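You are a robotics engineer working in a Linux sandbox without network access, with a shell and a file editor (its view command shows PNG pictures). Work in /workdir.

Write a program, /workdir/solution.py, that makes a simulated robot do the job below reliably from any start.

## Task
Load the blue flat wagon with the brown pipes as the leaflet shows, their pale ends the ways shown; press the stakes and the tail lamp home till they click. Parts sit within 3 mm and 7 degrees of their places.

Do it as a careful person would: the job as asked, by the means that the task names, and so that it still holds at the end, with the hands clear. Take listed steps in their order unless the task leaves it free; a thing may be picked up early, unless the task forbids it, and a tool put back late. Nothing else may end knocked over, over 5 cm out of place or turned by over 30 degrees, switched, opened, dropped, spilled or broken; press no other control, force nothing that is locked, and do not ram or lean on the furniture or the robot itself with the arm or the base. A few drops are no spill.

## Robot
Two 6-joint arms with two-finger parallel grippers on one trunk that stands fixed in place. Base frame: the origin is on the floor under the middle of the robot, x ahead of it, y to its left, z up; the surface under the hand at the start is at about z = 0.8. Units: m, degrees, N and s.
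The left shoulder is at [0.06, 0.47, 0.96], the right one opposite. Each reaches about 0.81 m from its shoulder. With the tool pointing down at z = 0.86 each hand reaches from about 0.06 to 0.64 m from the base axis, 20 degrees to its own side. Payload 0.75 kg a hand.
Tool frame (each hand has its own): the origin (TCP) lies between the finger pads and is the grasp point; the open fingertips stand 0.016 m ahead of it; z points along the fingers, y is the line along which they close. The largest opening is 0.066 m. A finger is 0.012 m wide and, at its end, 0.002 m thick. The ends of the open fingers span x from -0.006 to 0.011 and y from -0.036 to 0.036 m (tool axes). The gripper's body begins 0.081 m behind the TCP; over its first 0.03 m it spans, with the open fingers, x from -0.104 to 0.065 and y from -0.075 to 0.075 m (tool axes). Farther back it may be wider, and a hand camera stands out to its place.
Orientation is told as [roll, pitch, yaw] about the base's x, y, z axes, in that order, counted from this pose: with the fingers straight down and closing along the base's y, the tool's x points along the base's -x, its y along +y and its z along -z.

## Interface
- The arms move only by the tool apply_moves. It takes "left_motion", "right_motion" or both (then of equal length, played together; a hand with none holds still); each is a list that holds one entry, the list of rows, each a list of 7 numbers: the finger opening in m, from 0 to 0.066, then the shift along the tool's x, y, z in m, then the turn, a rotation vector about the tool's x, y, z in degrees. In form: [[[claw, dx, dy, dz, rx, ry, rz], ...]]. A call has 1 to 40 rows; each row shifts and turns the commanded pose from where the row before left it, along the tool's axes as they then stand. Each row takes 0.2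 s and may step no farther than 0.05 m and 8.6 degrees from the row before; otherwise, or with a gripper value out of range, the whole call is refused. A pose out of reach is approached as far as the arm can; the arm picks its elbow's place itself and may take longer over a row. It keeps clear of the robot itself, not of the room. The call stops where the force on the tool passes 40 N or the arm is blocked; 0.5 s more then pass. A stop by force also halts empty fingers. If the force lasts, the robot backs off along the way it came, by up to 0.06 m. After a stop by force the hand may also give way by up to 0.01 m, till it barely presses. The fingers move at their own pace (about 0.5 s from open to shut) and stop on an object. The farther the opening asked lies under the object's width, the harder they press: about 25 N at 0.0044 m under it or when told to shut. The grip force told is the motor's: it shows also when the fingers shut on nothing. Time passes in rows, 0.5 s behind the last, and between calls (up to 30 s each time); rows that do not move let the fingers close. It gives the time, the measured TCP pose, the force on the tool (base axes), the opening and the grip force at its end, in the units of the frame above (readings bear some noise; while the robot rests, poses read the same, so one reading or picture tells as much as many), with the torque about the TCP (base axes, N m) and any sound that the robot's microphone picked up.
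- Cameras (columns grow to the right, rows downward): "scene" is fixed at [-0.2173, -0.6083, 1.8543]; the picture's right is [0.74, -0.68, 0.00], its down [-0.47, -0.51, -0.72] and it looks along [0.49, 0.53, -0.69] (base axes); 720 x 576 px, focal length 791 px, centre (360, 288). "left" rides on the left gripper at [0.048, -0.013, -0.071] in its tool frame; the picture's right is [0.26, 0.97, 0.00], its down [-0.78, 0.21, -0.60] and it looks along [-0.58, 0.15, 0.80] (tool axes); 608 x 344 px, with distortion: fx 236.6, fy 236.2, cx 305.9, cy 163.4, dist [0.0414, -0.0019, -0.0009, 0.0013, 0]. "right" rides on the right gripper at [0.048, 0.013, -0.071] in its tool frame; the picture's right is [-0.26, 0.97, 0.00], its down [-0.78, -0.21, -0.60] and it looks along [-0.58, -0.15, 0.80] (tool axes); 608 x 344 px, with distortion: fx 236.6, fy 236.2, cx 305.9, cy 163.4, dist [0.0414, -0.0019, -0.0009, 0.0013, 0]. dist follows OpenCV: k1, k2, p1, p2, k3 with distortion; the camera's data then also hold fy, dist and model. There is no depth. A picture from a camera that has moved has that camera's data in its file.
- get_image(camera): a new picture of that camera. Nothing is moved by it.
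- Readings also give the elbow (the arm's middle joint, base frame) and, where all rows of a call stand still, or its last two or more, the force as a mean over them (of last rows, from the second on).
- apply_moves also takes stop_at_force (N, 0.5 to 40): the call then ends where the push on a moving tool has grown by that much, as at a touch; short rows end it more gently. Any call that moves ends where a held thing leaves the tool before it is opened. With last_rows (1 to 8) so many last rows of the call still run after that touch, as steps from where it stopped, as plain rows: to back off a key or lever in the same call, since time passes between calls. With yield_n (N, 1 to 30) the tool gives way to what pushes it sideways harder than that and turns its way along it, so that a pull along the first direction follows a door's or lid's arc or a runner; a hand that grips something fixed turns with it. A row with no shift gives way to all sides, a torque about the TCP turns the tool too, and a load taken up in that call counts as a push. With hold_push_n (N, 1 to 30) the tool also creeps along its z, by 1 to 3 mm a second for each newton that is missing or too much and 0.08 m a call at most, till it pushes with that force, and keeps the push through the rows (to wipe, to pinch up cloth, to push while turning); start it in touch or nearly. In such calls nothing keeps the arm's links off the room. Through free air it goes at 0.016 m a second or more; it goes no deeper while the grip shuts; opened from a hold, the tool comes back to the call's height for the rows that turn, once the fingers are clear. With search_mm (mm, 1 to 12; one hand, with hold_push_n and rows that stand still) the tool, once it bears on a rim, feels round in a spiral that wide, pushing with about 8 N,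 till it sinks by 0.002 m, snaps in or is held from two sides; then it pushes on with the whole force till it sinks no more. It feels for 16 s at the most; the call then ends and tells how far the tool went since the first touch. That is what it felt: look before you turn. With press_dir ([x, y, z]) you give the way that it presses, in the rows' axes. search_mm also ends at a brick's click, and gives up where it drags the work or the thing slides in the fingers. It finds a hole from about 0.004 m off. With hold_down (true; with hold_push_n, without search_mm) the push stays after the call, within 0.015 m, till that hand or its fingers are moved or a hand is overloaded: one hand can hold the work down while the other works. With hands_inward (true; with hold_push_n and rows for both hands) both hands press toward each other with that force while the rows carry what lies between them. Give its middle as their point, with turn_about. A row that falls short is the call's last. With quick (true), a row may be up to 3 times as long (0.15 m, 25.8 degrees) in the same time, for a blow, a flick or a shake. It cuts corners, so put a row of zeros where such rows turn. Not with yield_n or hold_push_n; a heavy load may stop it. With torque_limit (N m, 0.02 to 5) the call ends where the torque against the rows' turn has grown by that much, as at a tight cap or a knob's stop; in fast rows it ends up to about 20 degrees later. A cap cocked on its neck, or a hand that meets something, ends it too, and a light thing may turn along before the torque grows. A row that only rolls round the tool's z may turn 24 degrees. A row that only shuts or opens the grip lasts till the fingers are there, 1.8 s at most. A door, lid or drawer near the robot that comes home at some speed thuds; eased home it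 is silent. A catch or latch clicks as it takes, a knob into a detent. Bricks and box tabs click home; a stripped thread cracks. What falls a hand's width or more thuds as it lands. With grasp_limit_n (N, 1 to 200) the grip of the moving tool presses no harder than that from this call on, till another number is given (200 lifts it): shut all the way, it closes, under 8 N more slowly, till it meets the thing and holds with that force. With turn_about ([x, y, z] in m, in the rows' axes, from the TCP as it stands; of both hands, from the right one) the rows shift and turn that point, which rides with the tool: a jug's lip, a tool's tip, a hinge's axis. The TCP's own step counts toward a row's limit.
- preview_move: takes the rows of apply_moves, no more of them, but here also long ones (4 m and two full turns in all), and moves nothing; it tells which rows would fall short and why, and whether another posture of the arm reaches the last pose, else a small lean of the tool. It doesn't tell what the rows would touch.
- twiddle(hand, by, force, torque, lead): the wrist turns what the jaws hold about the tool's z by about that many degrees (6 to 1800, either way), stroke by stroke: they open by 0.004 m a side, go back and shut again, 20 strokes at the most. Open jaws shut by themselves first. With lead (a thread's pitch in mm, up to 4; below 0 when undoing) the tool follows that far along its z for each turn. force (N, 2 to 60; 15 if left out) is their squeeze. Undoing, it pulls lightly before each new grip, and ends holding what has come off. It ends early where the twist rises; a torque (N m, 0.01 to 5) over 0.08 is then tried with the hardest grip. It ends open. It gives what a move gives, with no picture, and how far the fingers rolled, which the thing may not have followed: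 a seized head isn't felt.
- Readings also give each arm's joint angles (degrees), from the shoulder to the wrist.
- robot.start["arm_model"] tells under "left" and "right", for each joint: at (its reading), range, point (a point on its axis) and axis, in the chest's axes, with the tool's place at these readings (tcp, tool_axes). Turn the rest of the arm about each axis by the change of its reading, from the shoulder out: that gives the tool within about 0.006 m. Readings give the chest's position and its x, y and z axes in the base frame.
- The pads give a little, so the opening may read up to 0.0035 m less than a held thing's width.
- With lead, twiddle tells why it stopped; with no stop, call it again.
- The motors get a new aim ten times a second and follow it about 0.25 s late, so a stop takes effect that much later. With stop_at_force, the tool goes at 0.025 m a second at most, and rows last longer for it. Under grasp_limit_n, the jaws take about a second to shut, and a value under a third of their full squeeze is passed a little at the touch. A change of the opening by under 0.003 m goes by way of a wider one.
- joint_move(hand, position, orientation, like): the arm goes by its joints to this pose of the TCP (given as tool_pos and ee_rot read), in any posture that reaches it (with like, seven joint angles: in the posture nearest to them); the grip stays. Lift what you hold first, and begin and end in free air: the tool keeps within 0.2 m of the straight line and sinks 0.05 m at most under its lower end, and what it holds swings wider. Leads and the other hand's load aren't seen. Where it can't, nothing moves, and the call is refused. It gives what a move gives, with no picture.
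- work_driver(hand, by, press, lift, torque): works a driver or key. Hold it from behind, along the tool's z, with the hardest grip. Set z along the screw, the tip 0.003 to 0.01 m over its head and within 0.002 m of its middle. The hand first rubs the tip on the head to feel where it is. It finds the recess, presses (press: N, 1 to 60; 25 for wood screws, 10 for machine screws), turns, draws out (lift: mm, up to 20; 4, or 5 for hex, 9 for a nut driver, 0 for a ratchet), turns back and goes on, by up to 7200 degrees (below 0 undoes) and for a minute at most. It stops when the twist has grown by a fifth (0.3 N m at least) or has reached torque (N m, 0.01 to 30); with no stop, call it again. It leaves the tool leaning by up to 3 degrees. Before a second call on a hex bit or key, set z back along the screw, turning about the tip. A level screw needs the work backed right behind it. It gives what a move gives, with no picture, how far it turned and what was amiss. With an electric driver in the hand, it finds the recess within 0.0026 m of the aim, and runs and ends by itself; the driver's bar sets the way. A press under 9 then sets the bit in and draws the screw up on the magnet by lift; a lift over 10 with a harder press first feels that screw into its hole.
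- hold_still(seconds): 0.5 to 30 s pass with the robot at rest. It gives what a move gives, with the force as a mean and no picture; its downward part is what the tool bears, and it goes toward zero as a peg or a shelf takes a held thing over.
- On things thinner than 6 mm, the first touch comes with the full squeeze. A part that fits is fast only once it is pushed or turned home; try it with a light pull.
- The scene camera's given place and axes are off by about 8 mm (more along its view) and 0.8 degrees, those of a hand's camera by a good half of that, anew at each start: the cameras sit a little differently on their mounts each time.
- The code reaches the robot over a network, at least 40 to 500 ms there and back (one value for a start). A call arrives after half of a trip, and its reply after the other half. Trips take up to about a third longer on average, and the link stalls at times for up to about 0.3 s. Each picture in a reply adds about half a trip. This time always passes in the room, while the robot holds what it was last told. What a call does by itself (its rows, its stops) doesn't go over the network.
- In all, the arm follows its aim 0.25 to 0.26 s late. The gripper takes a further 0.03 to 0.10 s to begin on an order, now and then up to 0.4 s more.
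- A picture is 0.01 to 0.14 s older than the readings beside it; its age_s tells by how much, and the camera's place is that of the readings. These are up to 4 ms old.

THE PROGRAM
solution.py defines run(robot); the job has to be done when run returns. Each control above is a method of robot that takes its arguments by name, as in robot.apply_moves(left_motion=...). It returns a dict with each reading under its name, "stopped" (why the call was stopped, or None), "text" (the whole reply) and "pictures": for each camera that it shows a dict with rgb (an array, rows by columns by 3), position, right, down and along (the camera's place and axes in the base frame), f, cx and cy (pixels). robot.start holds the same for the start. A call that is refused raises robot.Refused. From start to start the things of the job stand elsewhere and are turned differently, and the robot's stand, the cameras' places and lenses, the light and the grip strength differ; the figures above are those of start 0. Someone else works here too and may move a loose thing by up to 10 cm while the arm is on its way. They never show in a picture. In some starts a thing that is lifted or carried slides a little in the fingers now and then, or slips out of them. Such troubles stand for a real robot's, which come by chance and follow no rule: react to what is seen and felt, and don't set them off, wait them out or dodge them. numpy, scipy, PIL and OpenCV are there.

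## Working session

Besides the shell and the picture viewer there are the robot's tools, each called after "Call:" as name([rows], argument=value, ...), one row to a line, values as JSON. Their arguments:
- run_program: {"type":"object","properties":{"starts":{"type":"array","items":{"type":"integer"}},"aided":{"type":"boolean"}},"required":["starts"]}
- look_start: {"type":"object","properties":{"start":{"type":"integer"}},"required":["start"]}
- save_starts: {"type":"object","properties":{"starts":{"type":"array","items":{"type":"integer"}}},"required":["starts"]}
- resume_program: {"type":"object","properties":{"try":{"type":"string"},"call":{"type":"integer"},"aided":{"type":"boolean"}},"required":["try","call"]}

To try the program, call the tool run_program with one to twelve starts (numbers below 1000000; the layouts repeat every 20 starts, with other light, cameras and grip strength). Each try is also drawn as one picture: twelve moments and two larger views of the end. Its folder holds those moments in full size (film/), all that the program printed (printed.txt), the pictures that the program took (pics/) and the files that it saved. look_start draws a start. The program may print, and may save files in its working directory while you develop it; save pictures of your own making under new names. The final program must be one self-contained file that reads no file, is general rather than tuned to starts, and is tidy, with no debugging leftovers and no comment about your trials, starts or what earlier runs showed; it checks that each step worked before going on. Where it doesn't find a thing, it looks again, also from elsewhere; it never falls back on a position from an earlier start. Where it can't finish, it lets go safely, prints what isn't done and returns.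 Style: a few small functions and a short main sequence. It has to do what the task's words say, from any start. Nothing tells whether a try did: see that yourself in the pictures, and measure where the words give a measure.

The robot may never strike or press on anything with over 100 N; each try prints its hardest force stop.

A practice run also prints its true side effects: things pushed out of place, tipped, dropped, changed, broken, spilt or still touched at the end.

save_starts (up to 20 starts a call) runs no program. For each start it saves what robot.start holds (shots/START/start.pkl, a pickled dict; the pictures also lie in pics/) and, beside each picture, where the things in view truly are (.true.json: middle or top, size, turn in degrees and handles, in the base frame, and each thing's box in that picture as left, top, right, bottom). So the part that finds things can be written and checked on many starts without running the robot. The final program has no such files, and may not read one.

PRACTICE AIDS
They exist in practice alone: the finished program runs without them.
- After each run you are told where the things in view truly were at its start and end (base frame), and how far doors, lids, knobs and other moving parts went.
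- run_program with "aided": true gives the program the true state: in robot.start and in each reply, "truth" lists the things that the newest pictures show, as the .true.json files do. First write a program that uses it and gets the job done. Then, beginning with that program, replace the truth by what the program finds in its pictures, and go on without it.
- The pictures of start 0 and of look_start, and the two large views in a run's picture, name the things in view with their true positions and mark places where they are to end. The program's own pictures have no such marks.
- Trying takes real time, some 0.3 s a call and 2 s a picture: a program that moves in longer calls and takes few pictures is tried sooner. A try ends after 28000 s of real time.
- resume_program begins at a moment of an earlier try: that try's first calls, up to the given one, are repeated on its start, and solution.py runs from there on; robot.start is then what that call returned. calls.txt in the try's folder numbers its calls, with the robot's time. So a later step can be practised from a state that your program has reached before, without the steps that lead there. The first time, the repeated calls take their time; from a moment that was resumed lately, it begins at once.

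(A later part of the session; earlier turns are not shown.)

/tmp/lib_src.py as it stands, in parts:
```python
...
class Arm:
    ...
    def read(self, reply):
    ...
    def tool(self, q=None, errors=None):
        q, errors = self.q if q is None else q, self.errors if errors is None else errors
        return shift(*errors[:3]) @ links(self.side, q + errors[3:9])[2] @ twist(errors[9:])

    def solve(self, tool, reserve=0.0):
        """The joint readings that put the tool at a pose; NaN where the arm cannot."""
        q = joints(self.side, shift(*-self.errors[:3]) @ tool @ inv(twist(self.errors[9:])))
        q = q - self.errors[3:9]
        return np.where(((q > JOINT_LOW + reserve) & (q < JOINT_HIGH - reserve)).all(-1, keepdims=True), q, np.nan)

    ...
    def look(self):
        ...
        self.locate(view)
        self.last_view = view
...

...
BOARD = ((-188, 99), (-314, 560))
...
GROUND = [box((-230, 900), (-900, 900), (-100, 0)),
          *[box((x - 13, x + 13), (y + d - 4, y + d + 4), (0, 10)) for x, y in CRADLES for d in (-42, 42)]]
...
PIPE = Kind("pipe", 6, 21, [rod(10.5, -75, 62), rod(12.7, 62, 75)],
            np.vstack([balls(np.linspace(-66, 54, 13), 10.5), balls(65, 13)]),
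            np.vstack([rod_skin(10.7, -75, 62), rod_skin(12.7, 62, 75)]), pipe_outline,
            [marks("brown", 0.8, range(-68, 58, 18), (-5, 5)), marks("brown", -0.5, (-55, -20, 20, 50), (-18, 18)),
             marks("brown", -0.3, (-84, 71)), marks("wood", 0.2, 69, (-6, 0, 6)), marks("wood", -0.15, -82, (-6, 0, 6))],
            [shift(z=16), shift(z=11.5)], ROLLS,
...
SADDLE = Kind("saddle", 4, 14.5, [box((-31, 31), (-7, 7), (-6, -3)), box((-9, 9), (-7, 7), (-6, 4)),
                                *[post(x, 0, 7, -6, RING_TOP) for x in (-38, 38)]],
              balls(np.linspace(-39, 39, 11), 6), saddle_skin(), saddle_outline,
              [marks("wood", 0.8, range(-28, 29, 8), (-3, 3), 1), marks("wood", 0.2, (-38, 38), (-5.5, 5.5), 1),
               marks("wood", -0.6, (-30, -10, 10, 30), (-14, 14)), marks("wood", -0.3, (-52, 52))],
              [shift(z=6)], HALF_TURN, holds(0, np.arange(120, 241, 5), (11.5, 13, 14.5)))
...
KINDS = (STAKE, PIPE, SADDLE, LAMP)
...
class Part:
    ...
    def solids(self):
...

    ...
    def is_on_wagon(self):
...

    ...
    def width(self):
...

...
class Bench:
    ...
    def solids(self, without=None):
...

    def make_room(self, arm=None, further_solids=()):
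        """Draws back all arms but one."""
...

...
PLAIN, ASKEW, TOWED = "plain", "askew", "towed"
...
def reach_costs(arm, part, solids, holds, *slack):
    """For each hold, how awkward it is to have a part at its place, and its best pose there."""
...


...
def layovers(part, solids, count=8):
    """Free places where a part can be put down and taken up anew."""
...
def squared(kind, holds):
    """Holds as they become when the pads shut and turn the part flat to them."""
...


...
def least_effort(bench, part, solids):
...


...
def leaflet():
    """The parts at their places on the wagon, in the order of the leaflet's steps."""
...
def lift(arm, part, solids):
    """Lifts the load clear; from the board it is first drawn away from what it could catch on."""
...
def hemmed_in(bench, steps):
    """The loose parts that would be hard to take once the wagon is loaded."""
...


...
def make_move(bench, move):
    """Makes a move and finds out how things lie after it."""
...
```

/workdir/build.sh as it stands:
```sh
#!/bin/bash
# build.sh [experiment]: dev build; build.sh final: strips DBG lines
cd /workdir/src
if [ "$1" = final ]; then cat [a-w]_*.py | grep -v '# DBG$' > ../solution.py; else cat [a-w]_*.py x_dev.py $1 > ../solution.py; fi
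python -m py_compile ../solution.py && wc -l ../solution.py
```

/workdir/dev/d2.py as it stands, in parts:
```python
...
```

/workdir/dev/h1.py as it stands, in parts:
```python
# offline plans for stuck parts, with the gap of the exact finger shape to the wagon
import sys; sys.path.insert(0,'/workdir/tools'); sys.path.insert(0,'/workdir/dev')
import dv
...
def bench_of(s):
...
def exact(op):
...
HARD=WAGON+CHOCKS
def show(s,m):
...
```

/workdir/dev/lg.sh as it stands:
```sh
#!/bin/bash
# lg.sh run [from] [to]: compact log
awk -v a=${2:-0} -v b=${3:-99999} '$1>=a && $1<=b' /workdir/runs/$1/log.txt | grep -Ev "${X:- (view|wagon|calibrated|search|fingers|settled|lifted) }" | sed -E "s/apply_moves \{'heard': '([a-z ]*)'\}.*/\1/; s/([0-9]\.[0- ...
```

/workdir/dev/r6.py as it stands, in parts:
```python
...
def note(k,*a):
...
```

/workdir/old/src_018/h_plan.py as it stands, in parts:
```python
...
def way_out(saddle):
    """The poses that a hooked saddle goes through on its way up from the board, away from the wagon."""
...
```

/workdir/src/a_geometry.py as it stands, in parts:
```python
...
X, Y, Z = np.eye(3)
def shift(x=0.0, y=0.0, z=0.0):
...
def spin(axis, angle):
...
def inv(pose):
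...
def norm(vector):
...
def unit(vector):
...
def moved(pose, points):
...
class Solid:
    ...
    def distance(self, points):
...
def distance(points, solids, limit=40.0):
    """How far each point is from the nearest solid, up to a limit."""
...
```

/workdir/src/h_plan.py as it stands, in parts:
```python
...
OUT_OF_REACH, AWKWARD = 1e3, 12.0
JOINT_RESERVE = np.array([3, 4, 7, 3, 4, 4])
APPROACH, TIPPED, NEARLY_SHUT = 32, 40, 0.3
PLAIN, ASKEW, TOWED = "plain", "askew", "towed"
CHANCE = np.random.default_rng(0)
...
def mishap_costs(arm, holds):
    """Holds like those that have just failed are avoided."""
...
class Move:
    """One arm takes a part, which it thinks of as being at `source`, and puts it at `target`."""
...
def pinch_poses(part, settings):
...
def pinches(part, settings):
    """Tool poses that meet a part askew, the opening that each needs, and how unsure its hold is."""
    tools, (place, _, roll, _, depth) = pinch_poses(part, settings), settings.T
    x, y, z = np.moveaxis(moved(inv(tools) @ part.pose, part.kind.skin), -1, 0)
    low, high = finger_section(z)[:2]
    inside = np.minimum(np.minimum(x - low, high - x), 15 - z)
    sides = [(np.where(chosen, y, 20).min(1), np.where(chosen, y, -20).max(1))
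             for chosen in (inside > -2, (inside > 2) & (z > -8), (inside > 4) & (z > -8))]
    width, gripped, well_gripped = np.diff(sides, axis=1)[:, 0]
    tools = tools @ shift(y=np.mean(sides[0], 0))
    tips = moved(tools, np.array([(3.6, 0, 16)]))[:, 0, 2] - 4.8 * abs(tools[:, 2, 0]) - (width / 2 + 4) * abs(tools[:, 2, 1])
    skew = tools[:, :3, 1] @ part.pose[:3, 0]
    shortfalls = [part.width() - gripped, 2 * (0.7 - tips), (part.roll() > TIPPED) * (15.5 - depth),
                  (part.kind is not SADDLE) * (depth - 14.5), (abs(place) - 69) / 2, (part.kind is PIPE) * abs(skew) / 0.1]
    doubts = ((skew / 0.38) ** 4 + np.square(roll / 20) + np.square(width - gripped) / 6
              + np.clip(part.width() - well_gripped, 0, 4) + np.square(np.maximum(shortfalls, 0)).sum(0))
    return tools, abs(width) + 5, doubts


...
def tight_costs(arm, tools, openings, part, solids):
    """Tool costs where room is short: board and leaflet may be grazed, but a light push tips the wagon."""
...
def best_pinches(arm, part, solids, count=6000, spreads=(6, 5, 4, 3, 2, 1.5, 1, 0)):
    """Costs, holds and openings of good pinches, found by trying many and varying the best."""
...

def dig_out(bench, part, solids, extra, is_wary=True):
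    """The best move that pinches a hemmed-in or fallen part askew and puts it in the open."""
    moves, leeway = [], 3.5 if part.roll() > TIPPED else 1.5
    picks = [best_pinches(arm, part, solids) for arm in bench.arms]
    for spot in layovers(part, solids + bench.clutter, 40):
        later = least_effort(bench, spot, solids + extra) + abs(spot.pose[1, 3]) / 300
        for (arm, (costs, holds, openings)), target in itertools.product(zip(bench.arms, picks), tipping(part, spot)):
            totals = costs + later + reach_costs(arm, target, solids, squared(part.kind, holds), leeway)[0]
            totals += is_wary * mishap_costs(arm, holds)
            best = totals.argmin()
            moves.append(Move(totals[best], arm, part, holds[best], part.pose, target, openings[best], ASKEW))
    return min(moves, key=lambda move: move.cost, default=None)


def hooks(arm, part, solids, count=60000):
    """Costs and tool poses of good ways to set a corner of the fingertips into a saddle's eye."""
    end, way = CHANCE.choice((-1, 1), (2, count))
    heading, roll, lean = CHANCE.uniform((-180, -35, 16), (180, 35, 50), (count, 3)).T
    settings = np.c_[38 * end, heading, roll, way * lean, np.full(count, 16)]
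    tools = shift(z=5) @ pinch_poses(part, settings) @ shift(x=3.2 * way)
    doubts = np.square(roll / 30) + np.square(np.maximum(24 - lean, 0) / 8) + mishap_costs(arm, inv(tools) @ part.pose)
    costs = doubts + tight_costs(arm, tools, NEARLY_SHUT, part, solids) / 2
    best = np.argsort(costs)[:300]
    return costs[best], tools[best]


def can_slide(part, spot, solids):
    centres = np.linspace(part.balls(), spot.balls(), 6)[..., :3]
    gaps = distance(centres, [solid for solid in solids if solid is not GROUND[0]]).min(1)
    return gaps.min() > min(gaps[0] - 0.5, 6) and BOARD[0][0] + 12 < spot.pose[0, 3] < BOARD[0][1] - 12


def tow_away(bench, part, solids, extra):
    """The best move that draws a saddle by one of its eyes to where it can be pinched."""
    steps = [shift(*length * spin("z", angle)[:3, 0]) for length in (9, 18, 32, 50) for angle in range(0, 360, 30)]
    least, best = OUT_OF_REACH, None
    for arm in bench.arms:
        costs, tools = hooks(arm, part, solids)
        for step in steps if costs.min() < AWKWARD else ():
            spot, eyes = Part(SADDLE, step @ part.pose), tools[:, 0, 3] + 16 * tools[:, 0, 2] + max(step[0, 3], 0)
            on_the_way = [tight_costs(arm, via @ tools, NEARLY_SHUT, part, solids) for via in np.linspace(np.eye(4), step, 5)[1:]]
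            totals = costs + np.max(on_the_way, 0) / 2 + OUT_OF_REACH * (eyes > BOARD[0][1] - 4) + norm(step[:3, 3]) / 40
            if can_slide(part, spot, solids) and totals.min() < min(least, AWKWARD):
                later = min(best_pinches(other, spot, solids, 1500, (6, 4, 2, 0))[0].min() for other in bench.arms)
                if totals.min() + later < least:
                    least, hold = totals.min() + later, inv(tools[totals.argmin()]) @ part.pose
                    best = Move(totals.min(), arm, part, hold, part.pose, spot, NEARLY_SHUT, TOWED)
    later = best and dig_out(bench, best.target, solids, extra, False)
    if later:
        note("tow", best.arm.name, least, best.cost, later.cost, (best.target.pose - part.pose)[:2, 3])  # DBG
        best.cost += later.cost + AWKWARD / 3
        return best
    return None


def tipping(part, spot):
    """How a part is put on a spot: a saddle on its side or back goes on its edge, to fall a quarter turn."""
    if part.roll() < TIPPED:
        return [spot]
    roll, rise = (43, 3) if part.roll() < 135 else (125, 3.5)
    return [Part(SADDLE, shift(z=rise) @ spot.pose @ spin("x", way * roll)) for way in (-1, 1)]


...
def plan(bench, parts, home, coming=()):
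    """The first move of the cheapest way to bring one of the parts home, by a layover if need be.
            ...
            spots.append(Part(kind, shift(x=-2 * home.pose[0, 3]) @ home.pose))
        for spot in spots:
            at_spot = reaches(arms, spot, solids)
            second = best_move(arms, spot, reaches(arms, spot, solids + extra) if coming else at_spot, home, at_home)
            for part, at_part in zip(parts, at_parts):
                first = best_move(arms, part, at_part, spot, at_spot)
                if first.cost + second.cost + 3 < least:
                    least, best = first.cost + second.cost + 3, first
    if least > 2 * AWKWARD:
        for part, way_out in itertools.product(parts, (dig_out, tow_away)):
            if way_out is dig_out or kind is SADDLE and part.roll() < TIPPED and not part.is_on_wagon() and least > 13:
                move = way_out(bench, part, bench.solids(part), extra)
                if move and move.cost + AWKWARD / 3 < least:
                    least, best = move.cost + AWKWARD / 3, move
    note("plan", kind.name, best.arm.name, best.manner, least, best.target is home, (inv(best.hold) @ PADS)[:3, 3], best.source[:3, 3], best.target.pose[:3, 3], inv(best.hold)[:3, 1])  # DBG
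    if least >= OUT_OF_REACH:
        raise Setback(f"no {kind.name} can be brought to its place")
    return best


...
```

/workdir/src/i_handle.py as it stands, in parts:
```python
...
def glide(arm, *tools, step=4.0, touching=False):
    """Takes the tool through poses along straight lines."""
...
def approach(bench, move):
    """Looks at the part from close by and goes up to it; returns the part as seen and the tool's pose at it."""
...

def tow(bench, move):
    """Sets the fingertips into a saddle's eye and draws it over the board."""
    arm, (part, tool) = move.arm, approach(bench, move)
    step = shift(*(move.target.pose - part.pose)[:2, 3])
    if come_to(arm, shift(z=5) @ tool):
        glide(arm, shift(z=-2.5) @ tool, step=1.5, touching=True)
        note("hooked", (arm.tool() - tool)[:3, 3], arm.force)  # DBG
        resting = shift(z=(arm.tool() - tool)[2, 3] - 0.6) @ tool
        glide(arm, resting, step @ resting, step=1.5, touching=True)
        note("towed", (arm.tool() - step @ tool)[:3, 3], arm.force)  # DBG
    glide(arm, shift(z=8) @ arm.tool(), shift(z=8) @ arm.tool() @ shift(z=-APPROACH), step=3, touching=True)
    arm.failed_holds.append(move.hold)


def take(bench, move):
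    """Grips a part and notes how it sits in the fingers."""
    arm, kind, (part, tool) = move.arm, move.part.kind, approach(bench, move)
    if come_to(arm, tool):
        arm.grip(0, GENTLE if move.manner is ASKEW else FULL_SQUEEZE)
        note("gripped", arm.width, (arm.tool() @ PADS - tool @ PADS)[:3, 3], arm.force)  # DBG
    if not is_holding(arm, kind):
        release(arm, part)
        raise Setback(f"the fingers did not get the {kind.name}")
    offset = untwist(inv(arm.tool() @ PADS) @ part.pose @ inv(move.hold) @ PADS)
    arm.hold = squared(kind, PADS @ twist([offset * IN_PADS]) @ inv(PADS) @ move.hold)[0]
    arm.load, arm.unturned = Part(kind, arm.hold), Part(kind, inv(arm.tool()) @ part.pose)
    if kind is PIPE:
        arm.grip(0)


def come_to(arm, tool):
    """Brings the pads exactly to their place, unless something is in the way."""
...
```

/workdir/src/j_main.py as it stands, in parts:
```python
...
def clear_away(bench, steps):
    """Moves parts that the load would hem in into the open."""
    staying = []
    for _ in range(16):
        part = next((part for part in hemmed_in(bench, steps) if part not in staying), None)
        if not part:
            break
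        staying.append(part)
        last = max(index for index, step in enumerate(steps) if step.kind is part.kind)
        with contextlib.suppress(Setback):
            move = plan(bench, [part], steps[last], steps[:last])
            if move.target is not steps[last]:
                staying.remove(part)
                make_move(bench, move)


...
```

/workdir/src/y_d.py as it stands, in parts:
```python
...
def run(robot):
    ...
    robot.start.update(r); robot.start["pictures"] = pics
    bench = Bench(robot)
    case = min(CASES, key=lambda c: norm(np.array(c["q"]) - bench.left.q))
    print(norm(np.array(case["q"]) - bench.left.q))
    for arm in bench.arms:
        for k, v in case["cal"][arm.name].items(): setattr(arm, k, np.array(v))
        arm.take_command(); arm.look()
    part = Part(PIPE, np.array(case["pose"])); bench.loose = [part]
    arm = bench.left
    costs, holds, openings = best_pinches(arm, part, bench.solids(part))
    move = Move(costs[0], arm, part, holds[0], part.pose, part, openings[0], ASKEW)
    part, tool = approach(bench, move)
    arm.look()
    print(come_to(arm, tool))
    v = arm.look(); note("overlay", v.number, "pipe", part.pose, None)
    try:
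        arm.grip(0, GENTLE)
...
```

```bash
cd /workdir; python - <<'EOF'
import sys; sys.path.insert(0,'/workdir/tools'); from ed import *
sub('h_plan.py','''(part.kind is not SADDLE) * (depth - 14.5), (abs(place) - 69) / 2, (part.kind is PIPE) * abs(skew) / 0.1]''',
'''(part.kind is not SADDLE) * (depth + part.width() / 7 - 15.5), (abs(place) - 69) / 2,
                  (part.kind is PIPE) * abs(skew) / 0.1]''')
cut('h_plan.py','def hooks(','def tipping(','''def hooks(arm, part, solids, count=60000):
    """Costs and tool poses of good ways to set the shut fingertips into a saddle's eye or behind a pipe's end."""
    end, way = CHANCE.choice((-1, 1), (2, count))
    heading, roll, lean = CHANCE.uniform((-180, -35, 0), (180, 35, 50), (count, 3)).T
    place = 38 if part.kind is SADDLE else 84
    tools = shift(z=5) @ pinch_poses(part, np.c_[place * end, heading, roll, way * lean, np.full(count, 16)])
    if part.kind is SADDLE:
        tools = tools @ shift(x=3.2 * way)
        doubts = np.square(roll / 30) + np.square(np.maximum(24 - lean, 0) / 6) + AWKWARD * (lean < 16)
    else:
        flanks = end[:, None] * moved(inv(part.pose) @ tools, np.array([(-4, 0, 6), (11, 0, 6), (3.5, -6, 6), (3.5, 6, 6)]))[..., 0]
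        doubts = np.square(np.maximum(79.5 - flanks.min(1), 0))
    costs = doubts + mishap_costs(arm, inv(tools) @ part.pose) + tight_costs(arm, tools, NEARLY_SHUT, part, solids) / 2
    best = np.argsort(costs)[:300]
    return costs[best], tools[best]


def can_slide(part, spot, solids):
    balls = np.linspace(part.balls(), spot.balls(), 6)
    gaps = (distance(balls[..., :3], [solid for solid in solids if solid is not GROUND[0]]) - balls[..., 3]).min(1)
    return gaps.min() > min(gaps[0] - 0.5, 0) and BOARD[0][0] + 12 < spot.pose[0, 3] < BOARD[0][1] - 12


def tow_costs(arm, part, tools, step, solids):
    """What speaks against a step: a saddle's eye must stay over the board, and a pipe can only be pushed."""
    tips = moved(tools, 16 * Z[None])[:, 0]
    if part.kind is SADDLE:
        is_wrong = tips[:, 0] + max(step[0, 3], 0) > BOARD[0][1] - 4
    else:
        is_wrong = (tips - part.pose[:3, 3]) @ step[:3, 3] > 0
    on_the_way = [tight_costs(arm, via @ tools, NEARLY_SHUT, part, solids) for via in np.linspace(np.eye(4), step, 5)[1:]]
    return np.max(on_the_way, 0) / 2 + OUT_OF_REACH * is_wrong + norm(step[:3, 3]) / 40


def tow_away(bench, part, solids, extra):
    """The best move that slides a saddle or a pipe over the board to where it can be pinched."""
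    if part.kind not in (PIPE, SADDLE) or part.roll() > TIPPED or part.pose[2, 3] > 14:
        return None
    ways = spin("z", np.arange(0, 360, 30 if part.kind is SADDLE else 180)) @ part.pose
    steps = [shift(*length * way[:2, 0]) for length in (9, 18, 32, 50) for way in ways]
    least, best = OUT_OF_REACH, None
    for arm in bench.arms:
        costs, tools = hooks(arm, part, solids)
        for step in steps if costs.min() < AWKWARD else ():
            spot, totals = Part(part.kind, step @ part.pose), costs + tow_costs(arm, part, tools, step, solids)
            if can_slide(part, spot, solids) and totals.min() < min(least, AWKWARD):
                later = min(best_pinches(other, spot, solids, 1500, (6, 4, 2, 0))[0].min() for other in bench.arms)
                if totals.min() + later < least:
                    least, hold = totals.min() + later, inv(tools[totals.argmin()]) @ part.pose
                    best = Move(totals.min(), arm, part, hold, part.pose, spot, NEARLY_SHUT, TOWED)
    later = best and dig_out(bench, best.target, solids, extra, False)
    if later:
        note("tow", best.arm.name, least, best.cost, later.cost, (best.target.pose - part.pose)[:2, 3])  # DBG
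        best.cost += later.cost + AWKWARD / 3
        return best
    return None


''')
sub('h_plan.py','''            if way_out is dig_out or kind is SADDLE and part.roll() < TIPPED and not part.is_on_wagon() and least > 13:
                move = way_out(bench, part, bench.solids(part), extra)
                if move and move.cost + AWKWARD / 3 < least:
                    least, best = move.cost + AWKWARD / 3, move
''','''            move = (way_out is dig_out or least > 13) and way_out(bench, part, bench.solids(part), extra)
            if move and move.cost + AWKWARD / 3 < least:
                least, best = move.cost + AWKWARD / 3, move
''')
cut('i_handle.py','def tow(','def take(','''def tow(bench, move):
    """Slides a part over the board with the shut fingertips; the target becomes the place that it gets to."""
    arm, (part, tool) = move.arm, approach(bench, move)
    step, move.target.pose = shift(*(move.target.pose - part.pose)[:2, 3]), part.pose
    if come_to(arm, shift(z=5) @ tool):
        glide(arm, shift(z=-2.5) @ tool, step=1.5, touching=True)
        note("hooked", (arm.tool() - tool)[:3, 3], arm.force)  # DBG
        resting = shift(z=(arm.tool() - tool)[2, 3] - 0.6) @ tool
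        glide(arm, resting, step @ resting, step=1.5, touching=True)
        note("towed", (arm.tool() - step @ tool)[:3, 3], arm.force)  # DBG
        way = (arm.tool() - tool)[:2, 3]
        move.target.pose = shift(*way * max(1 - 3 / norm(way), 0)) @ part.pose
    away = shift(*-3 * (part.kind is PIPE) * unit(step[:2, 3])) @ arm.tool()
    glide(arm, away, shift(z=8) @ away, shift(z=8) @ away @ shift(z=-APPROACH), step=3, touching=True)
    arm.failed_holds.append(move.hold)


''')
EOF
./build.sh >/dev/null; sed -n 1,40p src/a_geometry.py; time python dev/h1.py 13 16 36 0
```

```text
"""Loads the pipe wagon as its leaflet shows.

Lengths are in mm and angles in degrees. Poses are 4x4 matrices in the wagon's frame: the origin
is on the loading board under the wagon's middle, y runs along the wagon away from its lamp pin,
z is up. Each arm finds its own place and joint errors in that frame by looking at the wagon.
"""
import contextlib
import copy
import itertools
from dataclasses import dataclass

import cv2
import numpy as np
from scipy.ndimage import gaussian_filter1d
from scipy.spatial.transform import Rotation


class Setback(Exception):
    """A step did not work out."""


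def report(setback):
    print(f"Setback: {setback}.")
    note("SETBACK", str(setback))  # DBG


# ---------------------------------------------------------------- poses and solids

X, Y, Z = np.eye(3)


def shift(x=0.0, y=0.0, z=0.0):
    place = np.stack(np.broadcast_arrays(x, y, z), -1)
    pose = np.tile(np.eye(4), place.shape[:-1] + (1, 1))
    pose[..., :3, 3] = place
    return pose


def spin(axis, angle):
    angle = np.radians(angle)
   tow left [ 11.6   8.8 136.2] [ -8.82 -30.76]
28s 13 pipe [ 93. -52.] left askew cost 34.1 gap -0.5 at z -38 palm -1.1 pads [73.5  2.6  5.3] y [ 0.17 -0.89  0.42] op 30 to [-170.  420.]
   tow left [23.7  8.4 15.8] [ 6.75 -5.95]
43s 16 saddle [65. 10.] left askew cost 23.6 gap -0.0 at z -28 palm 14.7 pads [-40.5  -3.6   6.7] y [ 0.54 -0.82 -0.21] op 22 to [-142.   20.]
36 saddle [60.4 22.5] no saddle can be brought to its place
   tow left [16.6  4.5 10.2] [ 1.12 31.98]
44s 0 saddle [76. 17.] left towed cost 18.7 gap 3.7 at z -38 palm 14.3 pads [-36.5  -1.3  13.3] y [-0.84  0.49  0.23] op 0 to [77. 49.]
   tow right [14.7  8.8  7. ] [  9.54 -15.26]
66s 0 saddle [ 52. -84.] right towed cost 19.8 gap 0.1 at z -4 palm 47.6 pads [-41.6   3.   12.3] y [-0.53  0.66 -0.53] op 0 to [ 62. -99.]
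real	3m25.481s
user	3m59.553s
sys	0m12.837s
```

```bash
cd /workdir; cat > dev/h6.py <<'EOF'
import sys; sys.path.insert(0,'/workdir/tools'); sys.path.insert(0,'/workdir/dev')
from h1 import *
b=bench_of(13); steps=leaflet()
p=[p for p in b.loose if p.kind is PIPE and abs(p.pose[1,3]+52)<5][0]
print([(q.kind.name,q.pose[:2,3].round().tolist()) for q in hemmed_in(b,steps)])
solids=b.solids(p); q=Part(PIPE,p.pose@shift(x=-32)); arm=b.right
c,h,o=best_pinches(arm,q,solids)
last=max(i for i,st in enumerate(steps) if st.kind is p.kind); extra=[s for st in steps[:last] for s in st.solids()]
for spot in layovers(q,solids,40):
    print(spot.pose[:2,3].round(), spot.pose[1,0].round(), 'later %.1f'%least_effort(b,spot,solids+extra), 'put %.1f'%reach_costs(arm,spot,solids,squared(PIPE,h),1.5)[0].min())
print('home', [reach_costs(arm,st,solids,squared(PIPE,h),1.5)[0].min().round(1) for st in steps if st.kind is PIPE])
print([ (q.pose[:2,3].round().tolist()) for q in b.loose if q.kind is PIPE])
EOF
time python dev/h6.py
```

```text
[('saddle', [-89.0, 47.0]), ('pipe', [93.0, -52.0])]
[-170.  420.] 1.0 later 0.4 put 1000.0
[-170.  420.] -1.0 later 0.4 put 1000.0
[-170.  500.] 1.0 later 0.3 put 1000.0
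[-170.  500.] -1.0 later 0.3 put 1000.0
[-114.  500.] 1.0 later 0.8 put 1000.0
[-114.  500.] -1.0 later 0.5 put 1000.0
home [np.float64(1000.0), np.float64(1000.0), np.float64(1.6), np.float64(1.3), np.float64(1000.0), np.float64(1000.0)]
[[-162.0, -226.0], [-115.0, -226.0], [-68.0, -226.0], [-21.0, -226.0], [93.0, -52.0], [87.0, -249.0]]
real	0m10.116s
user	0m13.081s
sys	0m0.720s
```

```bash
cd /workdir; python - <<'EOF'
import sys; sys.path.insert(0,'/workdir/tools'); from ed import *
cut('h_plan.py','def tow_away(','def tipping(','''def pinch_effort(bench, part, solids):
    return min(best_pinches(arm, part, solids, 1500, (6, 4, 2, 0))[0].min() for arm in bench.arms)


def tow_away(bench, part, solids):
    """The best move that slides a saddle or a pipe over the board to where it is easier to pinch."""
    if part.kind not in (PIPE, SADDLE) or part.roll() > TIPPED or part.pose[2, 3] > 14:
        return None
    ways = spin("z", np.arange(0, 360, 30 if part.kind is SADDLE else 180)) @ part.pose
    steps = [shift(*length * way[:2, 0]) for length in (9, 18, 36, 50) for way in ways]
    least, best = pinch_effort(bench, part, solids) + AWKWARD / 3 * any(arm.failed_holds for arm in bench.arms), None
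    for arm in bench.arms:
        costs, tools = hooks(arm, part, solids)
        for step in steps if costs.min() < AWKWARD else ():
            spot, totals = Part(part.kind, step @ part.pose), costs + tow_costs(arm, part, tools, step, solids)
            if can_slide(part, spot, solids) and totals.min() < min(least, AWKWARD):
                total, hold = totals.min() + pinch_effort(bench, spot, solids), inv(tools[totals.argmin()]) @ part.pose
                if total < least:
                    least, best = total, Move(total + AWKWARD / 3, arm, part, hold, part.pose, spot, NEARLY_SHUT, TOWED)
                    note("tow", arm.name, least, totals.min(), least - totals.min(), step[:2, 3])  # DBG
    return best


''')
sub('h_plan.py','def dig_out(bench, part, solids, extra, is_wary=True):','def dig_out(bench, part, solids, extra):')
sub('h_plan.py','''            totals = costs + later + reach_costs(arm, target, solids, squared(part.kind, holds), leeway)[0]
            totals += is_wary * mishap_costs(arm, holds)
''','''            totals = costs + later + reach_costs(arm, target, solids, squared(part.kind, holds), leeway)[0]
            totals += mishap_costs(arm, holds)
''')
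cut('h_plan.py','    if least > 2 * AWKWARD:','    note("plan"','''    for part in parts if least > 2 * AWKWARD else ():
        move = dig_out(bench, part, bench.solids(part), extra)
        if not move or move.cost > 9:
            move = min(filter(None, (move, tow_away(bench, part, bench.solids(part)))), key=lambda move: move.cost, default=None)
        if move and move.cost + AWKWARD / 3 < least:
            least, best = move.cost + AWKWARD / 3, move
''')
sub('j_main.py','if move.target is not steps[last]:','if move.target is not steps[last] and move.cost < 4 * AWKWARD:')
EOF
./build.sh >/dev/null; cat > dev/h6.py <<'EOF'
import sys; sys.path.insert(0,'/workdir/tools'); sys.path.insert(0,'/workdir/dev')
from h1 import *
dv.note=lambda k,*a: print('   ',k,a[0],np.round(a[1:4],1),a[4]) if k=='tow' else None
b=bench_of(13); steps=leaflet()
p=[p for p in b.loose if p.kind is PIPE and abs(p.pose[1,3]+52)<5][0]
last=max(i for i,st in enumerate(steps) if st.kind is p.kind)
m=plan(b,[p],steps[last],steps[:last]); show(13,m); T=m.source@inv(m.hold); print(T.round(2))
p0=p.pose
for s in (28,33):
    p.pose=p0@shift(x=-s); print(s, p in hemmed_in(b,steps))
    if p in hemmed_in(b,steps):
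        try: show(13,plan(b,[p],steps[last],steps[:last]))
        except Setback as e: print(e)
    b2=bench_of(13); b2.loose=[p]; b2.loaded=steps[:last]
    show(13,plan(b2,[p],steps[last]))
EOF
time python dev/h6.py
```

```text
13 pipe [ 93. -52.] left askew cost 34.1 gap -0.5 at z -38 palm -1.1 pads [73.5  2.6  5.3] y [ 0.17 -0.89  0.42] op 30 to [-170.  420.]
[[  0.2    0.9    0.38 106.99]
 [  0.95  -0.08  -0.3   18.47]
 [ -0.24   0.42  -0.87  24.11]
 [  0.     0.     0.     1.  ]]
28 True
no pipe can be brought to its place
13 pipe [ 85. -79.] right askew cost 4.9 gap 4.7 at z -10 palm 27.0 pads [-72.    1.    3.4] y [ 0.04  0.97 -0.25] op 26 to [-170.   48.]
33 False
13 pipe [ 84. -84.] right plain cost 8.4 gap 3.6 at z -12 palm 28.9 pads [-68.    0.    3.5] y [-0.  1. -0.] op 27 to [-170.   48.]
real	1m11.836s
user	1m33.496s
sys	0m2.884s
```

```bash
cd /workdir; cat > dev/h7.py <<'EOF'
import sys; sys.path.insert(0,'/workdir/tools'); sys.path.insert(0,'/workdir/dev')
from h1 import *
b=bench_of(13); steps=leaflet()
p=[p for p in b.loose if p.kind is PIPE and abs(p.pose[1,3]+52)<5][0]; solids=b.solids(p)
arm=b.left; c,T=hooks(arm,p,solids); print(c[[0,10,100,299]].round(1))
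for L in (18,24,28,32,36):
  for ang in (0,-12):
    step=shift(*-L*(spin('z',ang)@p.pose)[:2,0]); t=c+tow_costs(arm,p,T,step,solids); k=t.argmin()
    P=exact(0.3); g=[distance(moved(v@T[k],P),HARD) for v in (np.eye(4),step)]
    print(L,ang,step[:2,3].round(),'%.1f'%t[k],'%.1f'%c[k],can_slide(p,Part(PIPE,step@p.pose),solids),'gaps',[round(x.min(),1) for x in g],P[g[1].argmin()].round(),'z',T[k][:3,2].round(2),'y',T[k][:3,1].round(2),arm.solve(step@T[k]).round())
EOF
time python dev/h7.py
```

```text
[  1.7   2.4   8.9 500. ]
18 0 [ -5. -17.] 6.3 2.0 False gaps [np.float64(10.6), np.float64(1.9)] [ 32. -24. -62.] z [ 0.44 -0.25 -0.86] y [0.76 0.61 0.21] [ 32.  60.  37.  -1.  52. -22.]
18 -12 [ -8. -16.] 5.8 3.2 True gaps [np.float64(9.1), np.float64(3.8)] [-18. -20. -36.] z [ 0.41 -0.24 -0.88] y [ 0.59 -0.67  0.46] [  32.   61.   36.   -1.   55. -104.]
24 0 [ -7. -23.] 6.8 2.1 True gaps [np.float64(5.0), np.float64(1.5)] [-19. -21. -40.] z [ 0.5  -0.12 -0.86] y [ 0.29 -0.91  0.3 ] [  36.   62.   35.  -13.   55. -117.]
24 -12 [-11. -21.] 7.2 2.0 True gaps [np.float64(12.9), np.float64(1.8)] [ 31. -24. -60.] z [ 0.43 -0.25 -0.87] y [0.79 0.58 0.22] [ 32.  60.  37.  -1.  53. -24.]
28 0 [ -8. -27.] 8.1 2.4 True gaps [np.float64(7.8), np.float64(1.4)] [-19. -17. -40.] z [ 0.49 -0.17 -0.85] y [ 0.24 -0.92  0.32] [  35.   60.   38.  -10.   52. -122.]
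28 -12 [-13. -25.] 9.0 2.6 True gaps [np.float64(16.0), np.float64(1.0)] [ 31. -24. -58.] z [ 0.44 -0.23 -0.87] y [0.86 0.38 0.34] [ 33.  61.  36.  -4.  54. -35.]
32 0 [ -9. -31.] 9.1 2.4 True gaps [np.float64(7.8), np.float64(-0.3)] [-19. -21. -40.] z [ 0.49 -0.17 -0.85] y [ 0.24 -0.92  0.32] [  35.   61.   37.  -10.   52. -122.]
32 -12 [-15. -28.] 9.0 2.6 True gaps [np.float64(16.0), np.float64(0.4)] [ 20. -20. -36.] z [ 0.44 -0.23 -0.87] y [0.86 0.38 0.34] [ 34.  61.  36.  -4.  54. -35.]
36 0 [-10. -35.] 10.1 2.4 True gaps [np.float64(7.8), np.float64(-0.9)] [-19. -21. -38.] z [ 0.49 -0.17 -0.85] y [ 0.24 -0.92  0.32] [  36.   62.   36.  -10.   53. -121.]
36 -12 [-17. -32.] 11.3 3.6 True gaps [np.float64(20.8), np.float64(2.9)] [ 31. -24. -60.] z [ 0.41 -0.26 -0.87] y [0.91 0.09 0.41] [ 33.  61.  35.  -1.  54. -55.]
real	0m2.800s
user	0m3.232s
sys	0m0.131s
```

```bash
cd /workdir; python - <<'EOF'
import sys; sys.path.insert(0,'/workdir/tools'); from ed import *
cut('h_plan.py','def hooks(','def can_slide(','''def hooks(arm, part, solids, count=300000):
    """Costs and tool poses of good ways to set the shut fingertips into a saddle's eye or behind a pipe's end."""
    end, way = CHANCE.choice((-1, 1), (2, count))
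    place, rise, least_lean = (38, 5, 16) if part.kind is SADDLE else (84, 8, 0)
    heading, roll, lean = CHANCE.uniform((-180, -35, least_lean), (180, 35, 50), (count, 3)).T
    tools = shift(z=rise) @ pinch_poses(part, np.c_[place * end, heading, roll, way * lean, np.full(count, 16)])
    if part.kind is SADDLE:
        tools, doubts = tools @ shift(x=3.2 * way), np.square(roll / 30) + np.square(np.maximum(24 - lean, 0) / 8)
    else:
        flanks = moved(inv(part.pose) @ tools, np.array([(-4, 0, 8), (10, 0, 8), (3.5, -6, 8), (3.5, 6, 8)]))
        doubts = np.square(np.maximum(79 - (end[:, None] * flanks[..., 0]).min(1), 0))
    usable = np.flatnonzero(~np.isnan(arm.solve(tools, JOINT_RESERVE)[:, 0]))[:12000]
    tools, doubts = tools[usable], doubts[usable]
    costs = doubts + mishap_costs(arm, inv(tools) @ part.pose) + tight_costs(arm, tools, NEARLY_SHUT, part, solids) / 2
    best = np.argsort(costs)[:400]
    return costs[best], tools[best]


''')
sub('h_plan.py','''    ways = spin("z", np.arange(0, 360, 30 if part.kind is SADDLE else 180)) @ part.pose
    steps = [shift(*length * way[:2, 0]) for length in (9, 18, 36, 50) for way in ways]
''','''    lengths, turn = ((9, 18, 32, 50), 30) if part.kind is SADDLE else ((26, 34, 50), 180)
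    steps = [shift(*length * way[:2, 0]) for length in lengths for way in spin("z", np.arange(0, 360, turn)) @ part.pose]
''')
sub('h_plan.py','for step in steps if costs.min() < AWKWARD else ():','for step in steps if (costs < AWKWARD).any() else ():')
EOF
./build.sh >/dev/null; python dev/h7.py | grep -v ' -12 ' | cut -c1-150; time python dev/h1.py 13 0 | grep -v '^   tow'
```

```text
[1.4 1.7 2.6 4.8]
18 0 [ -5. -17.] 4.1 1.7 False gaps [np.float64(17.0), np.float64(6.1)] [ 31. -24. -60.] z [ 0.45 -0.24 -0.86] y [0.86 0.38 0.34] [ 32.  61.  36.  -2.
24 0 [ -7. -23.] 4.5 1.7 True gaps [np.float64(17.0), np.float64(4.5)] [ 31. -24. -60.] z [ 0.45 -0.24 -0.86] y [0.86 0.38 0.34] [ 33.  61.  35.  -3. 
28 0 [ -8. -27.] 5.5 2.5 True gaps [np.float64(10.9), np.float64(4.5)] [-19. -17. -38.] z [ 0.49 -0.17 -0.86] y [ 0.17 -0.94  0.28] [  35.   61.   36.
32 0 [ -9. -31.] 6.1 2.5 True gaps [np.float64(10.9), np.float64(2.4)] [-19. -21. -38.] z [ 0.49 -0.17 -0.86] y [ 0.17 -0.94  0.28] [  35.   61.   35.
36 0 [-10. -35.] 6.7 3.1 True gaps [np.float64(20.0), np.float64(5.5)] [ 32. -24. -62.] z [ 0.43 -0.29 -0.86] y [0.9  0.25 0.36] [ 33.  62.  34.   1. 
24s 13 pipe [ 93. -52.] left towed cost 12.0 gap 17.8 at z -58 palm 3.5 pads [85.1  3.9 14.9] y [ 0.6  -0.73  0.32] op 0 to [ 86. -77.]
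37s 0 saddle [76. 17.] left towed cost 18.0 gap 4.4 at z -30 palm 9.7 pads [-36.9  -1.2  13.4] y [-0.74  0.65  0.19] op 0 to [77. 49.]
49s 0 saddle [ 52. -84.] right towed cost 18.7 gap 0.7 at z -6 palm 48.6 pads [-41.5   2.6  12.5] y [-0.51  0.71 -0.49] op 0 to [ 62. -99.]
real	1m54.878s
user	2m18.610s
sys	0m5.930s
```

```bash
cd /workdir; python - <<'EOF' > /tmp/others.py
import sys; sys.path.insert(0,'/workdir/tools'); sys.path.insert(0,'/workdir/dev')
from h1 import *
b=bench_of(13)
print('OTHERS =',[(p.kind.name,p.pose.round(3).tolist()) for p in b.loose if not (p.kind is PIPE and abs(p.pose[1,3]+52)<5)])
EOF
python - <<'EOF'
s=open('/workdir/src/y_d.py').read()
s=open('/tmp/others.py').read()+s[:s.index('    arm = bench.left')]+'''    bench.loose += [Part({k.name: k for k in KINDS}[n], np.array(p)) for n, p in OTHERS]
    steps = leaflet()
    move = plan(bench, [part], steps[-2], steps[:-2])
    make_move(bench, move)
    part = bench.loose[-1]; print(part.pose[:3, 3].round(1), part.pose[:3, 0].round(2), part in hemmed_in(bench, steps))
    arm = bench.right; bench.make_room(arm)
    costs, holds, openings = best_pinches(arm, part, bench.solids(part))
    move = Move(costs[0], arm, part, holds[0], part.pose, part, openings[0], ASKEW)
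    take(bench, move); lift(arm, part, bench.solids()); print(costs[0], arm.width); arm.look()
'''
open('/workdir/src/y_d.py','w').write(s)
EOF
./build.sh y_d.py
```

```text
2082 ../solution.py
```

Call:
resume_program(try="038_start153", call=59)

```text
start 153: the program ran to its end; ended at 295 s after 29 calls; force stops 0; side effects: pw pipe5 is still touched; picture: runs/044_start153/film.png
truly, at the start (base frame, m): brown pipe middle [0.38, -0.13, 0.83], turned -90.0 degrees; brown pipe middle [0.427, -0.13, 0.83], turned -90.0 degrees; wooden saddle middle [0.453, 0.143, 0.82], turned 67.0 degrees; wooden saddle middle [0.414, 0.08, 0.82], turned -90.0 degrees; brown pipe middle [0.474, -0.13, 0.83], turned -90.0 degrees; brown pipe middle [0.521, -0.13, 0.83], turned -90.0 degrees; wooden saddle middle [0.39, 0.017, 0.82], turned 99.0 degrees; wooden saddle middle [0.414, -0.016, 0.82], turned -90.0 degrees; brown pipe middle [0.635, 0.044, 0.825], turned 74.0 degrees; brown pipe middle [0.629, -0.153, 0.825], turned -35.0 degrees; yellow stake middle [0.4, 0.325, 0.854], turned -90.0 degrees; yellow stake middle [0.4, 0.279, 0.854], turned -90.0 degrees; yellow stake middle [0.4, 0.233, 0.854], turned -90.0 degrees; yellow stake middle [0.4, 0.187, 0.854], turned -90.0 degrees; red tail lamp middle [0.409, 0.423, 0.826], turned -15.0 degrees; blue flat wagon middle [0.542, 0.096, 0.855], turned -90.0 degrees
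truly, at the end (base frame, m): brown pipe middle [0.38, -0.13, 0.83], turned -90.0 degrees; brown pipe middle [0.427, -0.13, 0.83], turned -90.0 degrees; wooden saddle middle [0.453, 0.143, 0.82], turned 67.0 degrees; wooden saddle middle [0.414, 0.08, 0.82], turned -90.0 degrees; brown pipe middle [0.474, -0.13, 0.83], turned -90.0 degrees; brown pipe middle [0.521, -0.13, 0.83], turned -90.0 degrees; wooden saddle middle [0.39, 0.017, 0.82], turned 99.0 degrees; wooden saddle middle [0.414, -0.016, 0.82], turned -90.0 degrees; brown pipe middle [0.638, 0.012, 0.847], turned 70.0 degrees; brown pipe middle [0.629, -0.153, 0.825], turned -35.0 degrees; yellow stake middle [0.4, 0.325, 0.854], turned -90.0 degrees; yellow stake middle [0.4, 0.279, 0.854], turned -90.0 degrees; yellow stake middle [0.4, 0.233, 0.854], turned -90.0 degrees; yellow stake middle [0.4, 0.187, 0.854], turned -90.0 degrees; red tail lamp middle [0.409, 0.423, 0.826], turned -15.0 degrees; signal lever middle [0.665, -0.096, 0.851], turned to -0.0 degrees (shut 0.0, open 45.0)
truly, parts that move: green locomotive coupling loop turns from 0 (shut) to 50 (open) degrees: -0 at the start, -0 to -0 on the way, -0 at the end; signal lever turns from 0 (shut) to 45 (open) degrees: -0 at the start, -0 to -0 on the way, -0 at the end
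0.14109944950606468
[ 89.7 -80.5  12. ] [0.28 0.96 0.02] True
2.972509964505515 21.0
```

Call:
resume_program(try="039_start213", call=59)

```text
start 213: the program ran to its end; ended at 262 s after 29 calls; force stops 0; side effects: pw pipe5 is still touched; picture: runs/045_start213/film.png
truly, at the start (base frame, m): brown pipe middle [0.38, -0.13, 0.83], turned -90.0 degrees; brown pipe middle [0.427, -0.13, 0.83], turned -90.0 degrees; wooden saddle middle [0.453, 0.143, 0.82], turned 67.0 degrees; wooden saddle middle [0.414, 0.08, 0.82], turned -90.0 degrees; brown pipe middle [0.474, -0.13, 0.83], turned -90.0 degrees; brown pipe middle [0.521, -0.13, 0.83], turned -90.0 degrees; wooden saddle middle [0.39, 0.017, 0.82], turned 99.0 degrees; wooden saddle middle [0.414, -0.016, 0.82], turned -90.0 degrees; brown pipe middle [0.635, 0.044, 0.825], turned 74.0 degrees; brown pipe middle [0.629, -0.153, 0.825], turned -35.0 degrees; yellow stake middle [0.4, 0.325, 0.854], turned -90.0 degrees; yellow stake middle [0.4, 0.279, 0.854], turned -90.0 degrees; yellow stake middle [0.4, 0.233, 0.854], turned -90.0 degrees; yellow stake middle [0.4, 0.187, 0.854], turned -90.0 degrees; red tail lamp middle [0.409, 0.423, 0.826], turned -15.0 degrees; blue flat wagon middle [0.542, 0.096, 0.855], turned -90.0 degrees
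truly, at the end (base frame, m): brown pipe middle [0.38, -0.13, 0.83], turned -90.0 degrees; wooden saddle middle [0.453, 0.143, 0.82], turned 67.0 degrees; wooden saddle middle [0.414, 0.08, 0.82], turned -90.0 degrees; brown pipe middle [0.474, -0.13, 0.83], turned -90.0 degrees; brown pipe middle [0.521, -0.13, 0.83], turned -90.0 degrees; wooden saddle middle [0.39, 0.017, 0.82], turned 99.0 degrees; brown pipe middle [0.632, 0.013, 0.846], turned 71.0 degrees; brown pipe middle [0.629, -0.153, 0.825], turned -35.0 degrees; yellow stake middle [0.4, 0.325, 0.854], turned -90.0 degrees; yellow stake middle [0.4, 0.279, 0.854], turned -90.0 degrees; yellow stake middle [0.4, 0.233, 0.854], turned -90.0 degrees; yellow stake middle [0.4, 0.187, 0.854], turned -90.0 degrees; red tail lamp middle [0.409, 0.423, 0.826], turned -15.0 degrees; signal lever middle [0.665, -0.096, 0.851], turned to -0.0 degrees (shut 0.0, open 45.0); blue flat wagon second wheelset middle [0.542, 0.029, 0.837], turned to 0.0 degrees (shut 0.0, open 360.0); green locomotive coupling loop middle [0.744, 0.016, 0.833], turned to -0.0 degrees (shut 0.0, open 50.0)
truly, parts that move: green locomotive coupling loop turns from 0 (shut) to 50 (open) degrees: -0 at the start, -0 to -0 on the way, -0 at the end; green locomotive first wheelset turns from 0 (shut) to 360 (open) degrees: -0 at the start, -0 to -0 on the way, -0 at the end; green locomotive second wheelset turns from 0 (shut) to 360 (open) degrees: -0 at the start, -0 to -0 on the way, -0 at the end; signal lever turns from 0 (shut) to 45 (open) degrees: -0 at the start, -0 to -0 on the way, -0 at the end; signal arm turns from 0 (shut) to 45 (open) degrees: -0 at the start, -0 to -0 on the way, -0 at the end; blue flat wagon second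 wheelset turns from 0 (shut) to 360 (open) degrees: 0 at the start, 0 to 0 on the way, 0 at the end
0.12242100594815505
[ 87.7 -80.3  11.7] [0.31 0.95 0.01] False
2.752639952510205 21.2
```

```bash
cd /workdir; for r in 044_start153 045_start213; do X=" (view|wagon|follow|local) " W=170 dev/lg.sh $r; done; X=" (view|wagon|follow|local|calibrated|search|fingers|pinch|first|rolls) " W=150 dev/lg.sh 038_start180 55 | head -70
```

```text
6 pinch left 27.14 10 [69.13 -93.7 24.89 -15.98 14.66] 30.99 10.96 38.57
6 pinch right 30.27 20.71 [-71.63 -85.71 26.93 40.23 14.26] 27.01 17.85 14.94
6 tow left 7.94 4.3 3.64 [-7.02 -25.03]
6 tow left 7.53 4.88 2.65 [-9.18 -32.74]
6 plan pipe left towed 15.53 False [85.1 4.01 14.84] [93.41 -50.89 11.83] [84.23 -83.63 11.83] [.57 -.74 .35]
6 route 3 .13
10 before pipe [-.93 .97 .39] .67 1
13 came 1 [-1.01 -.21 -.29] [-1.01 -.21 -.29]
14 hooked [-.76 .85 -4.52] [1.1 -.6 1.6]
15 towed [.95 1.37 -3.73] [-7.9 5.7 1.1]
18 inspect left pipe [3.84 -1.12 -.2] [.85 -.24 .31] .76 1
19 pinch right 2.97 1.46 [-69.25 70.56 -15.33 -38.43 12.54] 26.19 2.8 36.45
21 before pipe [-.79 -1.61 -.61] .73 1
25 came 1 [-.29 .3 -.36] [-.29 .3 -.36]
26 gripped 21.6 [2.09 -.55 .24] [-.7 -.1 1.1]
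6 pinch left 30.82 10.11 [70.97 -92.33 24.32 -16.63 14.11] 31.19 12.2 37.66
6 pinch right 31.08 20.31 [-71.7 -86.91 25.98 40.71 14.26] 26.97 16.87 16.71
6 tow left 8.33 4.6 3.73 [-7.02 -25.03]
6 tow left 8.27 5.48 2.78 [-9.18 -32.74]
6 plan pipe left towed 16.27 False [85.06 4.01 14.84] [93.46 -51.12 11.07] [84.28 -83.85 11.07] [.57 -.74 .35]
6 route 3 .13
10 before pipe [-.07 .57 .86] .67 1
13 came 1 [.18 .1 .08] [.18 .1 .08]
14 hooked [-0 1.03 -3.49] [0 -.3 2.7]
15 towed [2.25 1.37 -1.92] [-5.4 5.1 1.5]
18 inspect left pipe [.51 -.72 -.27] [2.45 -.74 .24] .75 1
19 pinch right 2.75 .45 [-68.78 70.42 -10.26 -41.78 9.45] 26.35 1.43 32.25
21 before pipe [1 1.22 .21] .72 1
25 came 1 [.91 .24 .17] [.91 .24 .17]
26 gripped 21.6 [.56 -.08 .75] [-1.9 -.7 1]awk: fatal: cannot open file `/workdir/runs/038_start180/log.txt' for reading: No such file or directory
```

```bash
cd /workdir; ls runs | grep -E "start(180|160)$"; r=$(ls runs | grep -E "start180$" | tail -1); X=" (view|wagon|follow|local|calibrated|search|fingers|pinch|first|rolls|spot|route|lower|lifted|way) " W=130 dev/lg.sh $r 55 | head -64
```

```text
038_start160
039_start180
56 found stake [-142.61 92.22 39.96] [0 .01 1] 0 .97 .58 1
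56 propped stake [.2 -1.05 .41 -.01 .86 1.63] 3.59 2.99
56 found stake [-142.32 230.34 39.81] [-0 -0 1] 0 .92 .52 1
56 found stake [-142.24 138.87 41.3] [0 -.01 1] 0 .88 .57 1
56 propped stake [.15 .21 .09 -.1 .17 -1.15] 5.57 6.47
56 found stake [-142.16 184.43 40.19] [-0 -.01 1] 0 .76 .5 1
56 found pipe [-68.14 -225.19 16.82] [0 -1 0] 0 .87 .71 .92
56 found pipe [26.02 -225.08 17.08] [0 -1 -0] 0 .87 .72 .91
56 found pipe [-21.42 -225.34 15.68] [0 -1 -0] 0 .84 .72 .94
56 found pipe [-115.15 -225.12 16.57] [0 -1 .01] 0 .82 .69 1
56 found pipe [73.11 -225.22 16.11] [0 -1 -0] 0 .79 .7 1
56 found pipe [-162.56 -225.07 16.04] [0 -1 0] 0 .77 .7 1
56 propped saddle [-.01 -.04 .25 -2.7 .11 .01] 3.84 3.54
56 found saddle [76.16 18.39 6.29] [-.47 .89 0] .37 .95 .66 1
56 propped saddle [-.04 -.15 -.13 -5.07 -.24 .08] 8.71 8.41
56 found saddle [-96.16 -112.7 5.17] [1 -.01 .01] 5.51 .93 .66 1
56 found saddle [52.36 -82.71 5.74] [-.03 1 0] .07 .88 .59 1
56 found saddle [-143.33 -54.98 5.26] [1 .09 0] .01 .87 .62 1
56 found lamp [-131.36 343.3 11.62] [0 -0 1] 0 1 .61 1
56 tow left 14.31 7.17 7.12 [0 50]
56 plan saddle left towed 22.29 False [-37.66 2.74 13.19] [76.16 18.39 6.29] [76.16 68.39 6.29] [-.39 -.87 .31]
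61 before saddle [.41 -.41 -.46] .71 1
66 came 2 [-.62 .42 .8] [-.62 .42 .8]
67 hooked [1.79 -1.29 2.53] [6.2 -3.9 .2]
68 towed [.03 -.68 .18] [7.3 -5.8 -1.4]
71 propped saddle [-1.7 .17 -7.04 3.52 .92 .2] 12.1 -.5
71 inspect left saddle [-.69 -1.34 -1.44] [-.03 -.02 .37] .3 1
81 found saddle [70.32 64.82 5.52] [-.6 .8 0] .06 .93 .64 1
81 tow right 17.08 9.51 8.63 [9 -15.59]
81 plan saddle right towed 26.14 False [-41.27 2.91 12.46] [52.36 -82.71 5.74] [61.36 -98.29 5.74] [-.58 .64 -.5]
84 before saddle [-.36 .87 .14] .69 1
91 blocked [-2.92 3.48 1.28] [7.2 2.8 .3]
94 inspect right saddle [-8.86 3.12 .29] [-.53 -.02 -.15] .38 1
94 tow left 11.02 3.77 7.13 [0 9]
94 plan saddle left askew 16.64 False [-40.62 -.9 8.2] [70.32 64.82 5.52] [-156 20 6] [.25 -.97 .01]
102 before saddle [.05 -.15 .66] .6 .97
110 blocked [-1.01 .71 -3.35] [-9.7 5.1 .1]
122 found saddle [70.35 64.74 5.75] [-.6 .8 -0] .03 .93 .64 .92
122 tow right 9.54 4.21 6.35 [27.71 16]
122 plan saddle right towed 18.56 False [-40.45 .65 13.28] [52.51 -95.18 6.03] [80.22 -79.18 6.03] [.77 .62 .18]
128 propped saddle [2.25 -.65 -7.1 -3.08 6.09 1.19] 7.35 -.45
128 before saddle [.22 1.94 -.84] .27 1
128 SETBACK the saddle is not where it was
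138 found saddle [52.39 -82.78 5.88] [-.03 1 0] .08 .86 .59 .96
138 tow left 11.21 4.57 6.97 [0 9]
138 plan saddle left askew 14.72 False [-41.15 1.15 7.29] [70.35 64.74 5.75] [-156 20 6] [-.22 -.97 .1]
146 before saddle [.17 -.4 .17] .62 .97
155 came 5 [-1.69 -1.83 -.37] [-1.4 -1.31 -.47]
156 gripped 13.6 [1.19 -.96 .59] [2.2 -2.4 1.5]
164 inspect left saddle [-1.8 1.98 -.72] [-.91 -.54 .34] .71 .93
164 tow right 19.33 11.74 10.04 [9 -15.59]
164 plan saddle right towed 29.79 False [-41.54 2.97 12.31] [52.39 -82.78 5.88] [61.39 -98.37 5.88] [-.55 .65 -.53]
168 before saddle [-.43 .71 .18] .67 1
175 blocked [-3.4 2.66 1.56] [10.4 3.2 -3.4]
178 inspect right saddle [-8.54 3.15 .59] [-.44 -.02 .28] .39 1
178 tow right 9.42 4.69 7.6 [27.71 16]
178 plan saddle right towed 20.3 False [-40.31 .48 13.32] [52.84 -95.22 6.48] [80.56 -79.22 6.48] [.77 .61 .18]
181 propped saddle [-1.14 -.94 -5.26 -3.24 8.18 -1.4] 3.22 3.22
183 propped saddle [3.24 -.3 -8.09 -.6 6.15 -.03] 9.06 .06
183 before saddle [.12 1.15 -.38] .27 1
183 SETBACK the saddle is not where it was
193 found saddle [52.36 -82.63 6.02] [-.03 1 0] .07 .86 .56 .97
193 tow right 24.88 11.52 15.6 [7.79 -4.5]
193 plan saddle right towed 35.12 False [-41.15 2.59 12.54] [52.36 -82.63 6.02] [60.16 -87.13 6.02] [.37 -.82 .44]
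```

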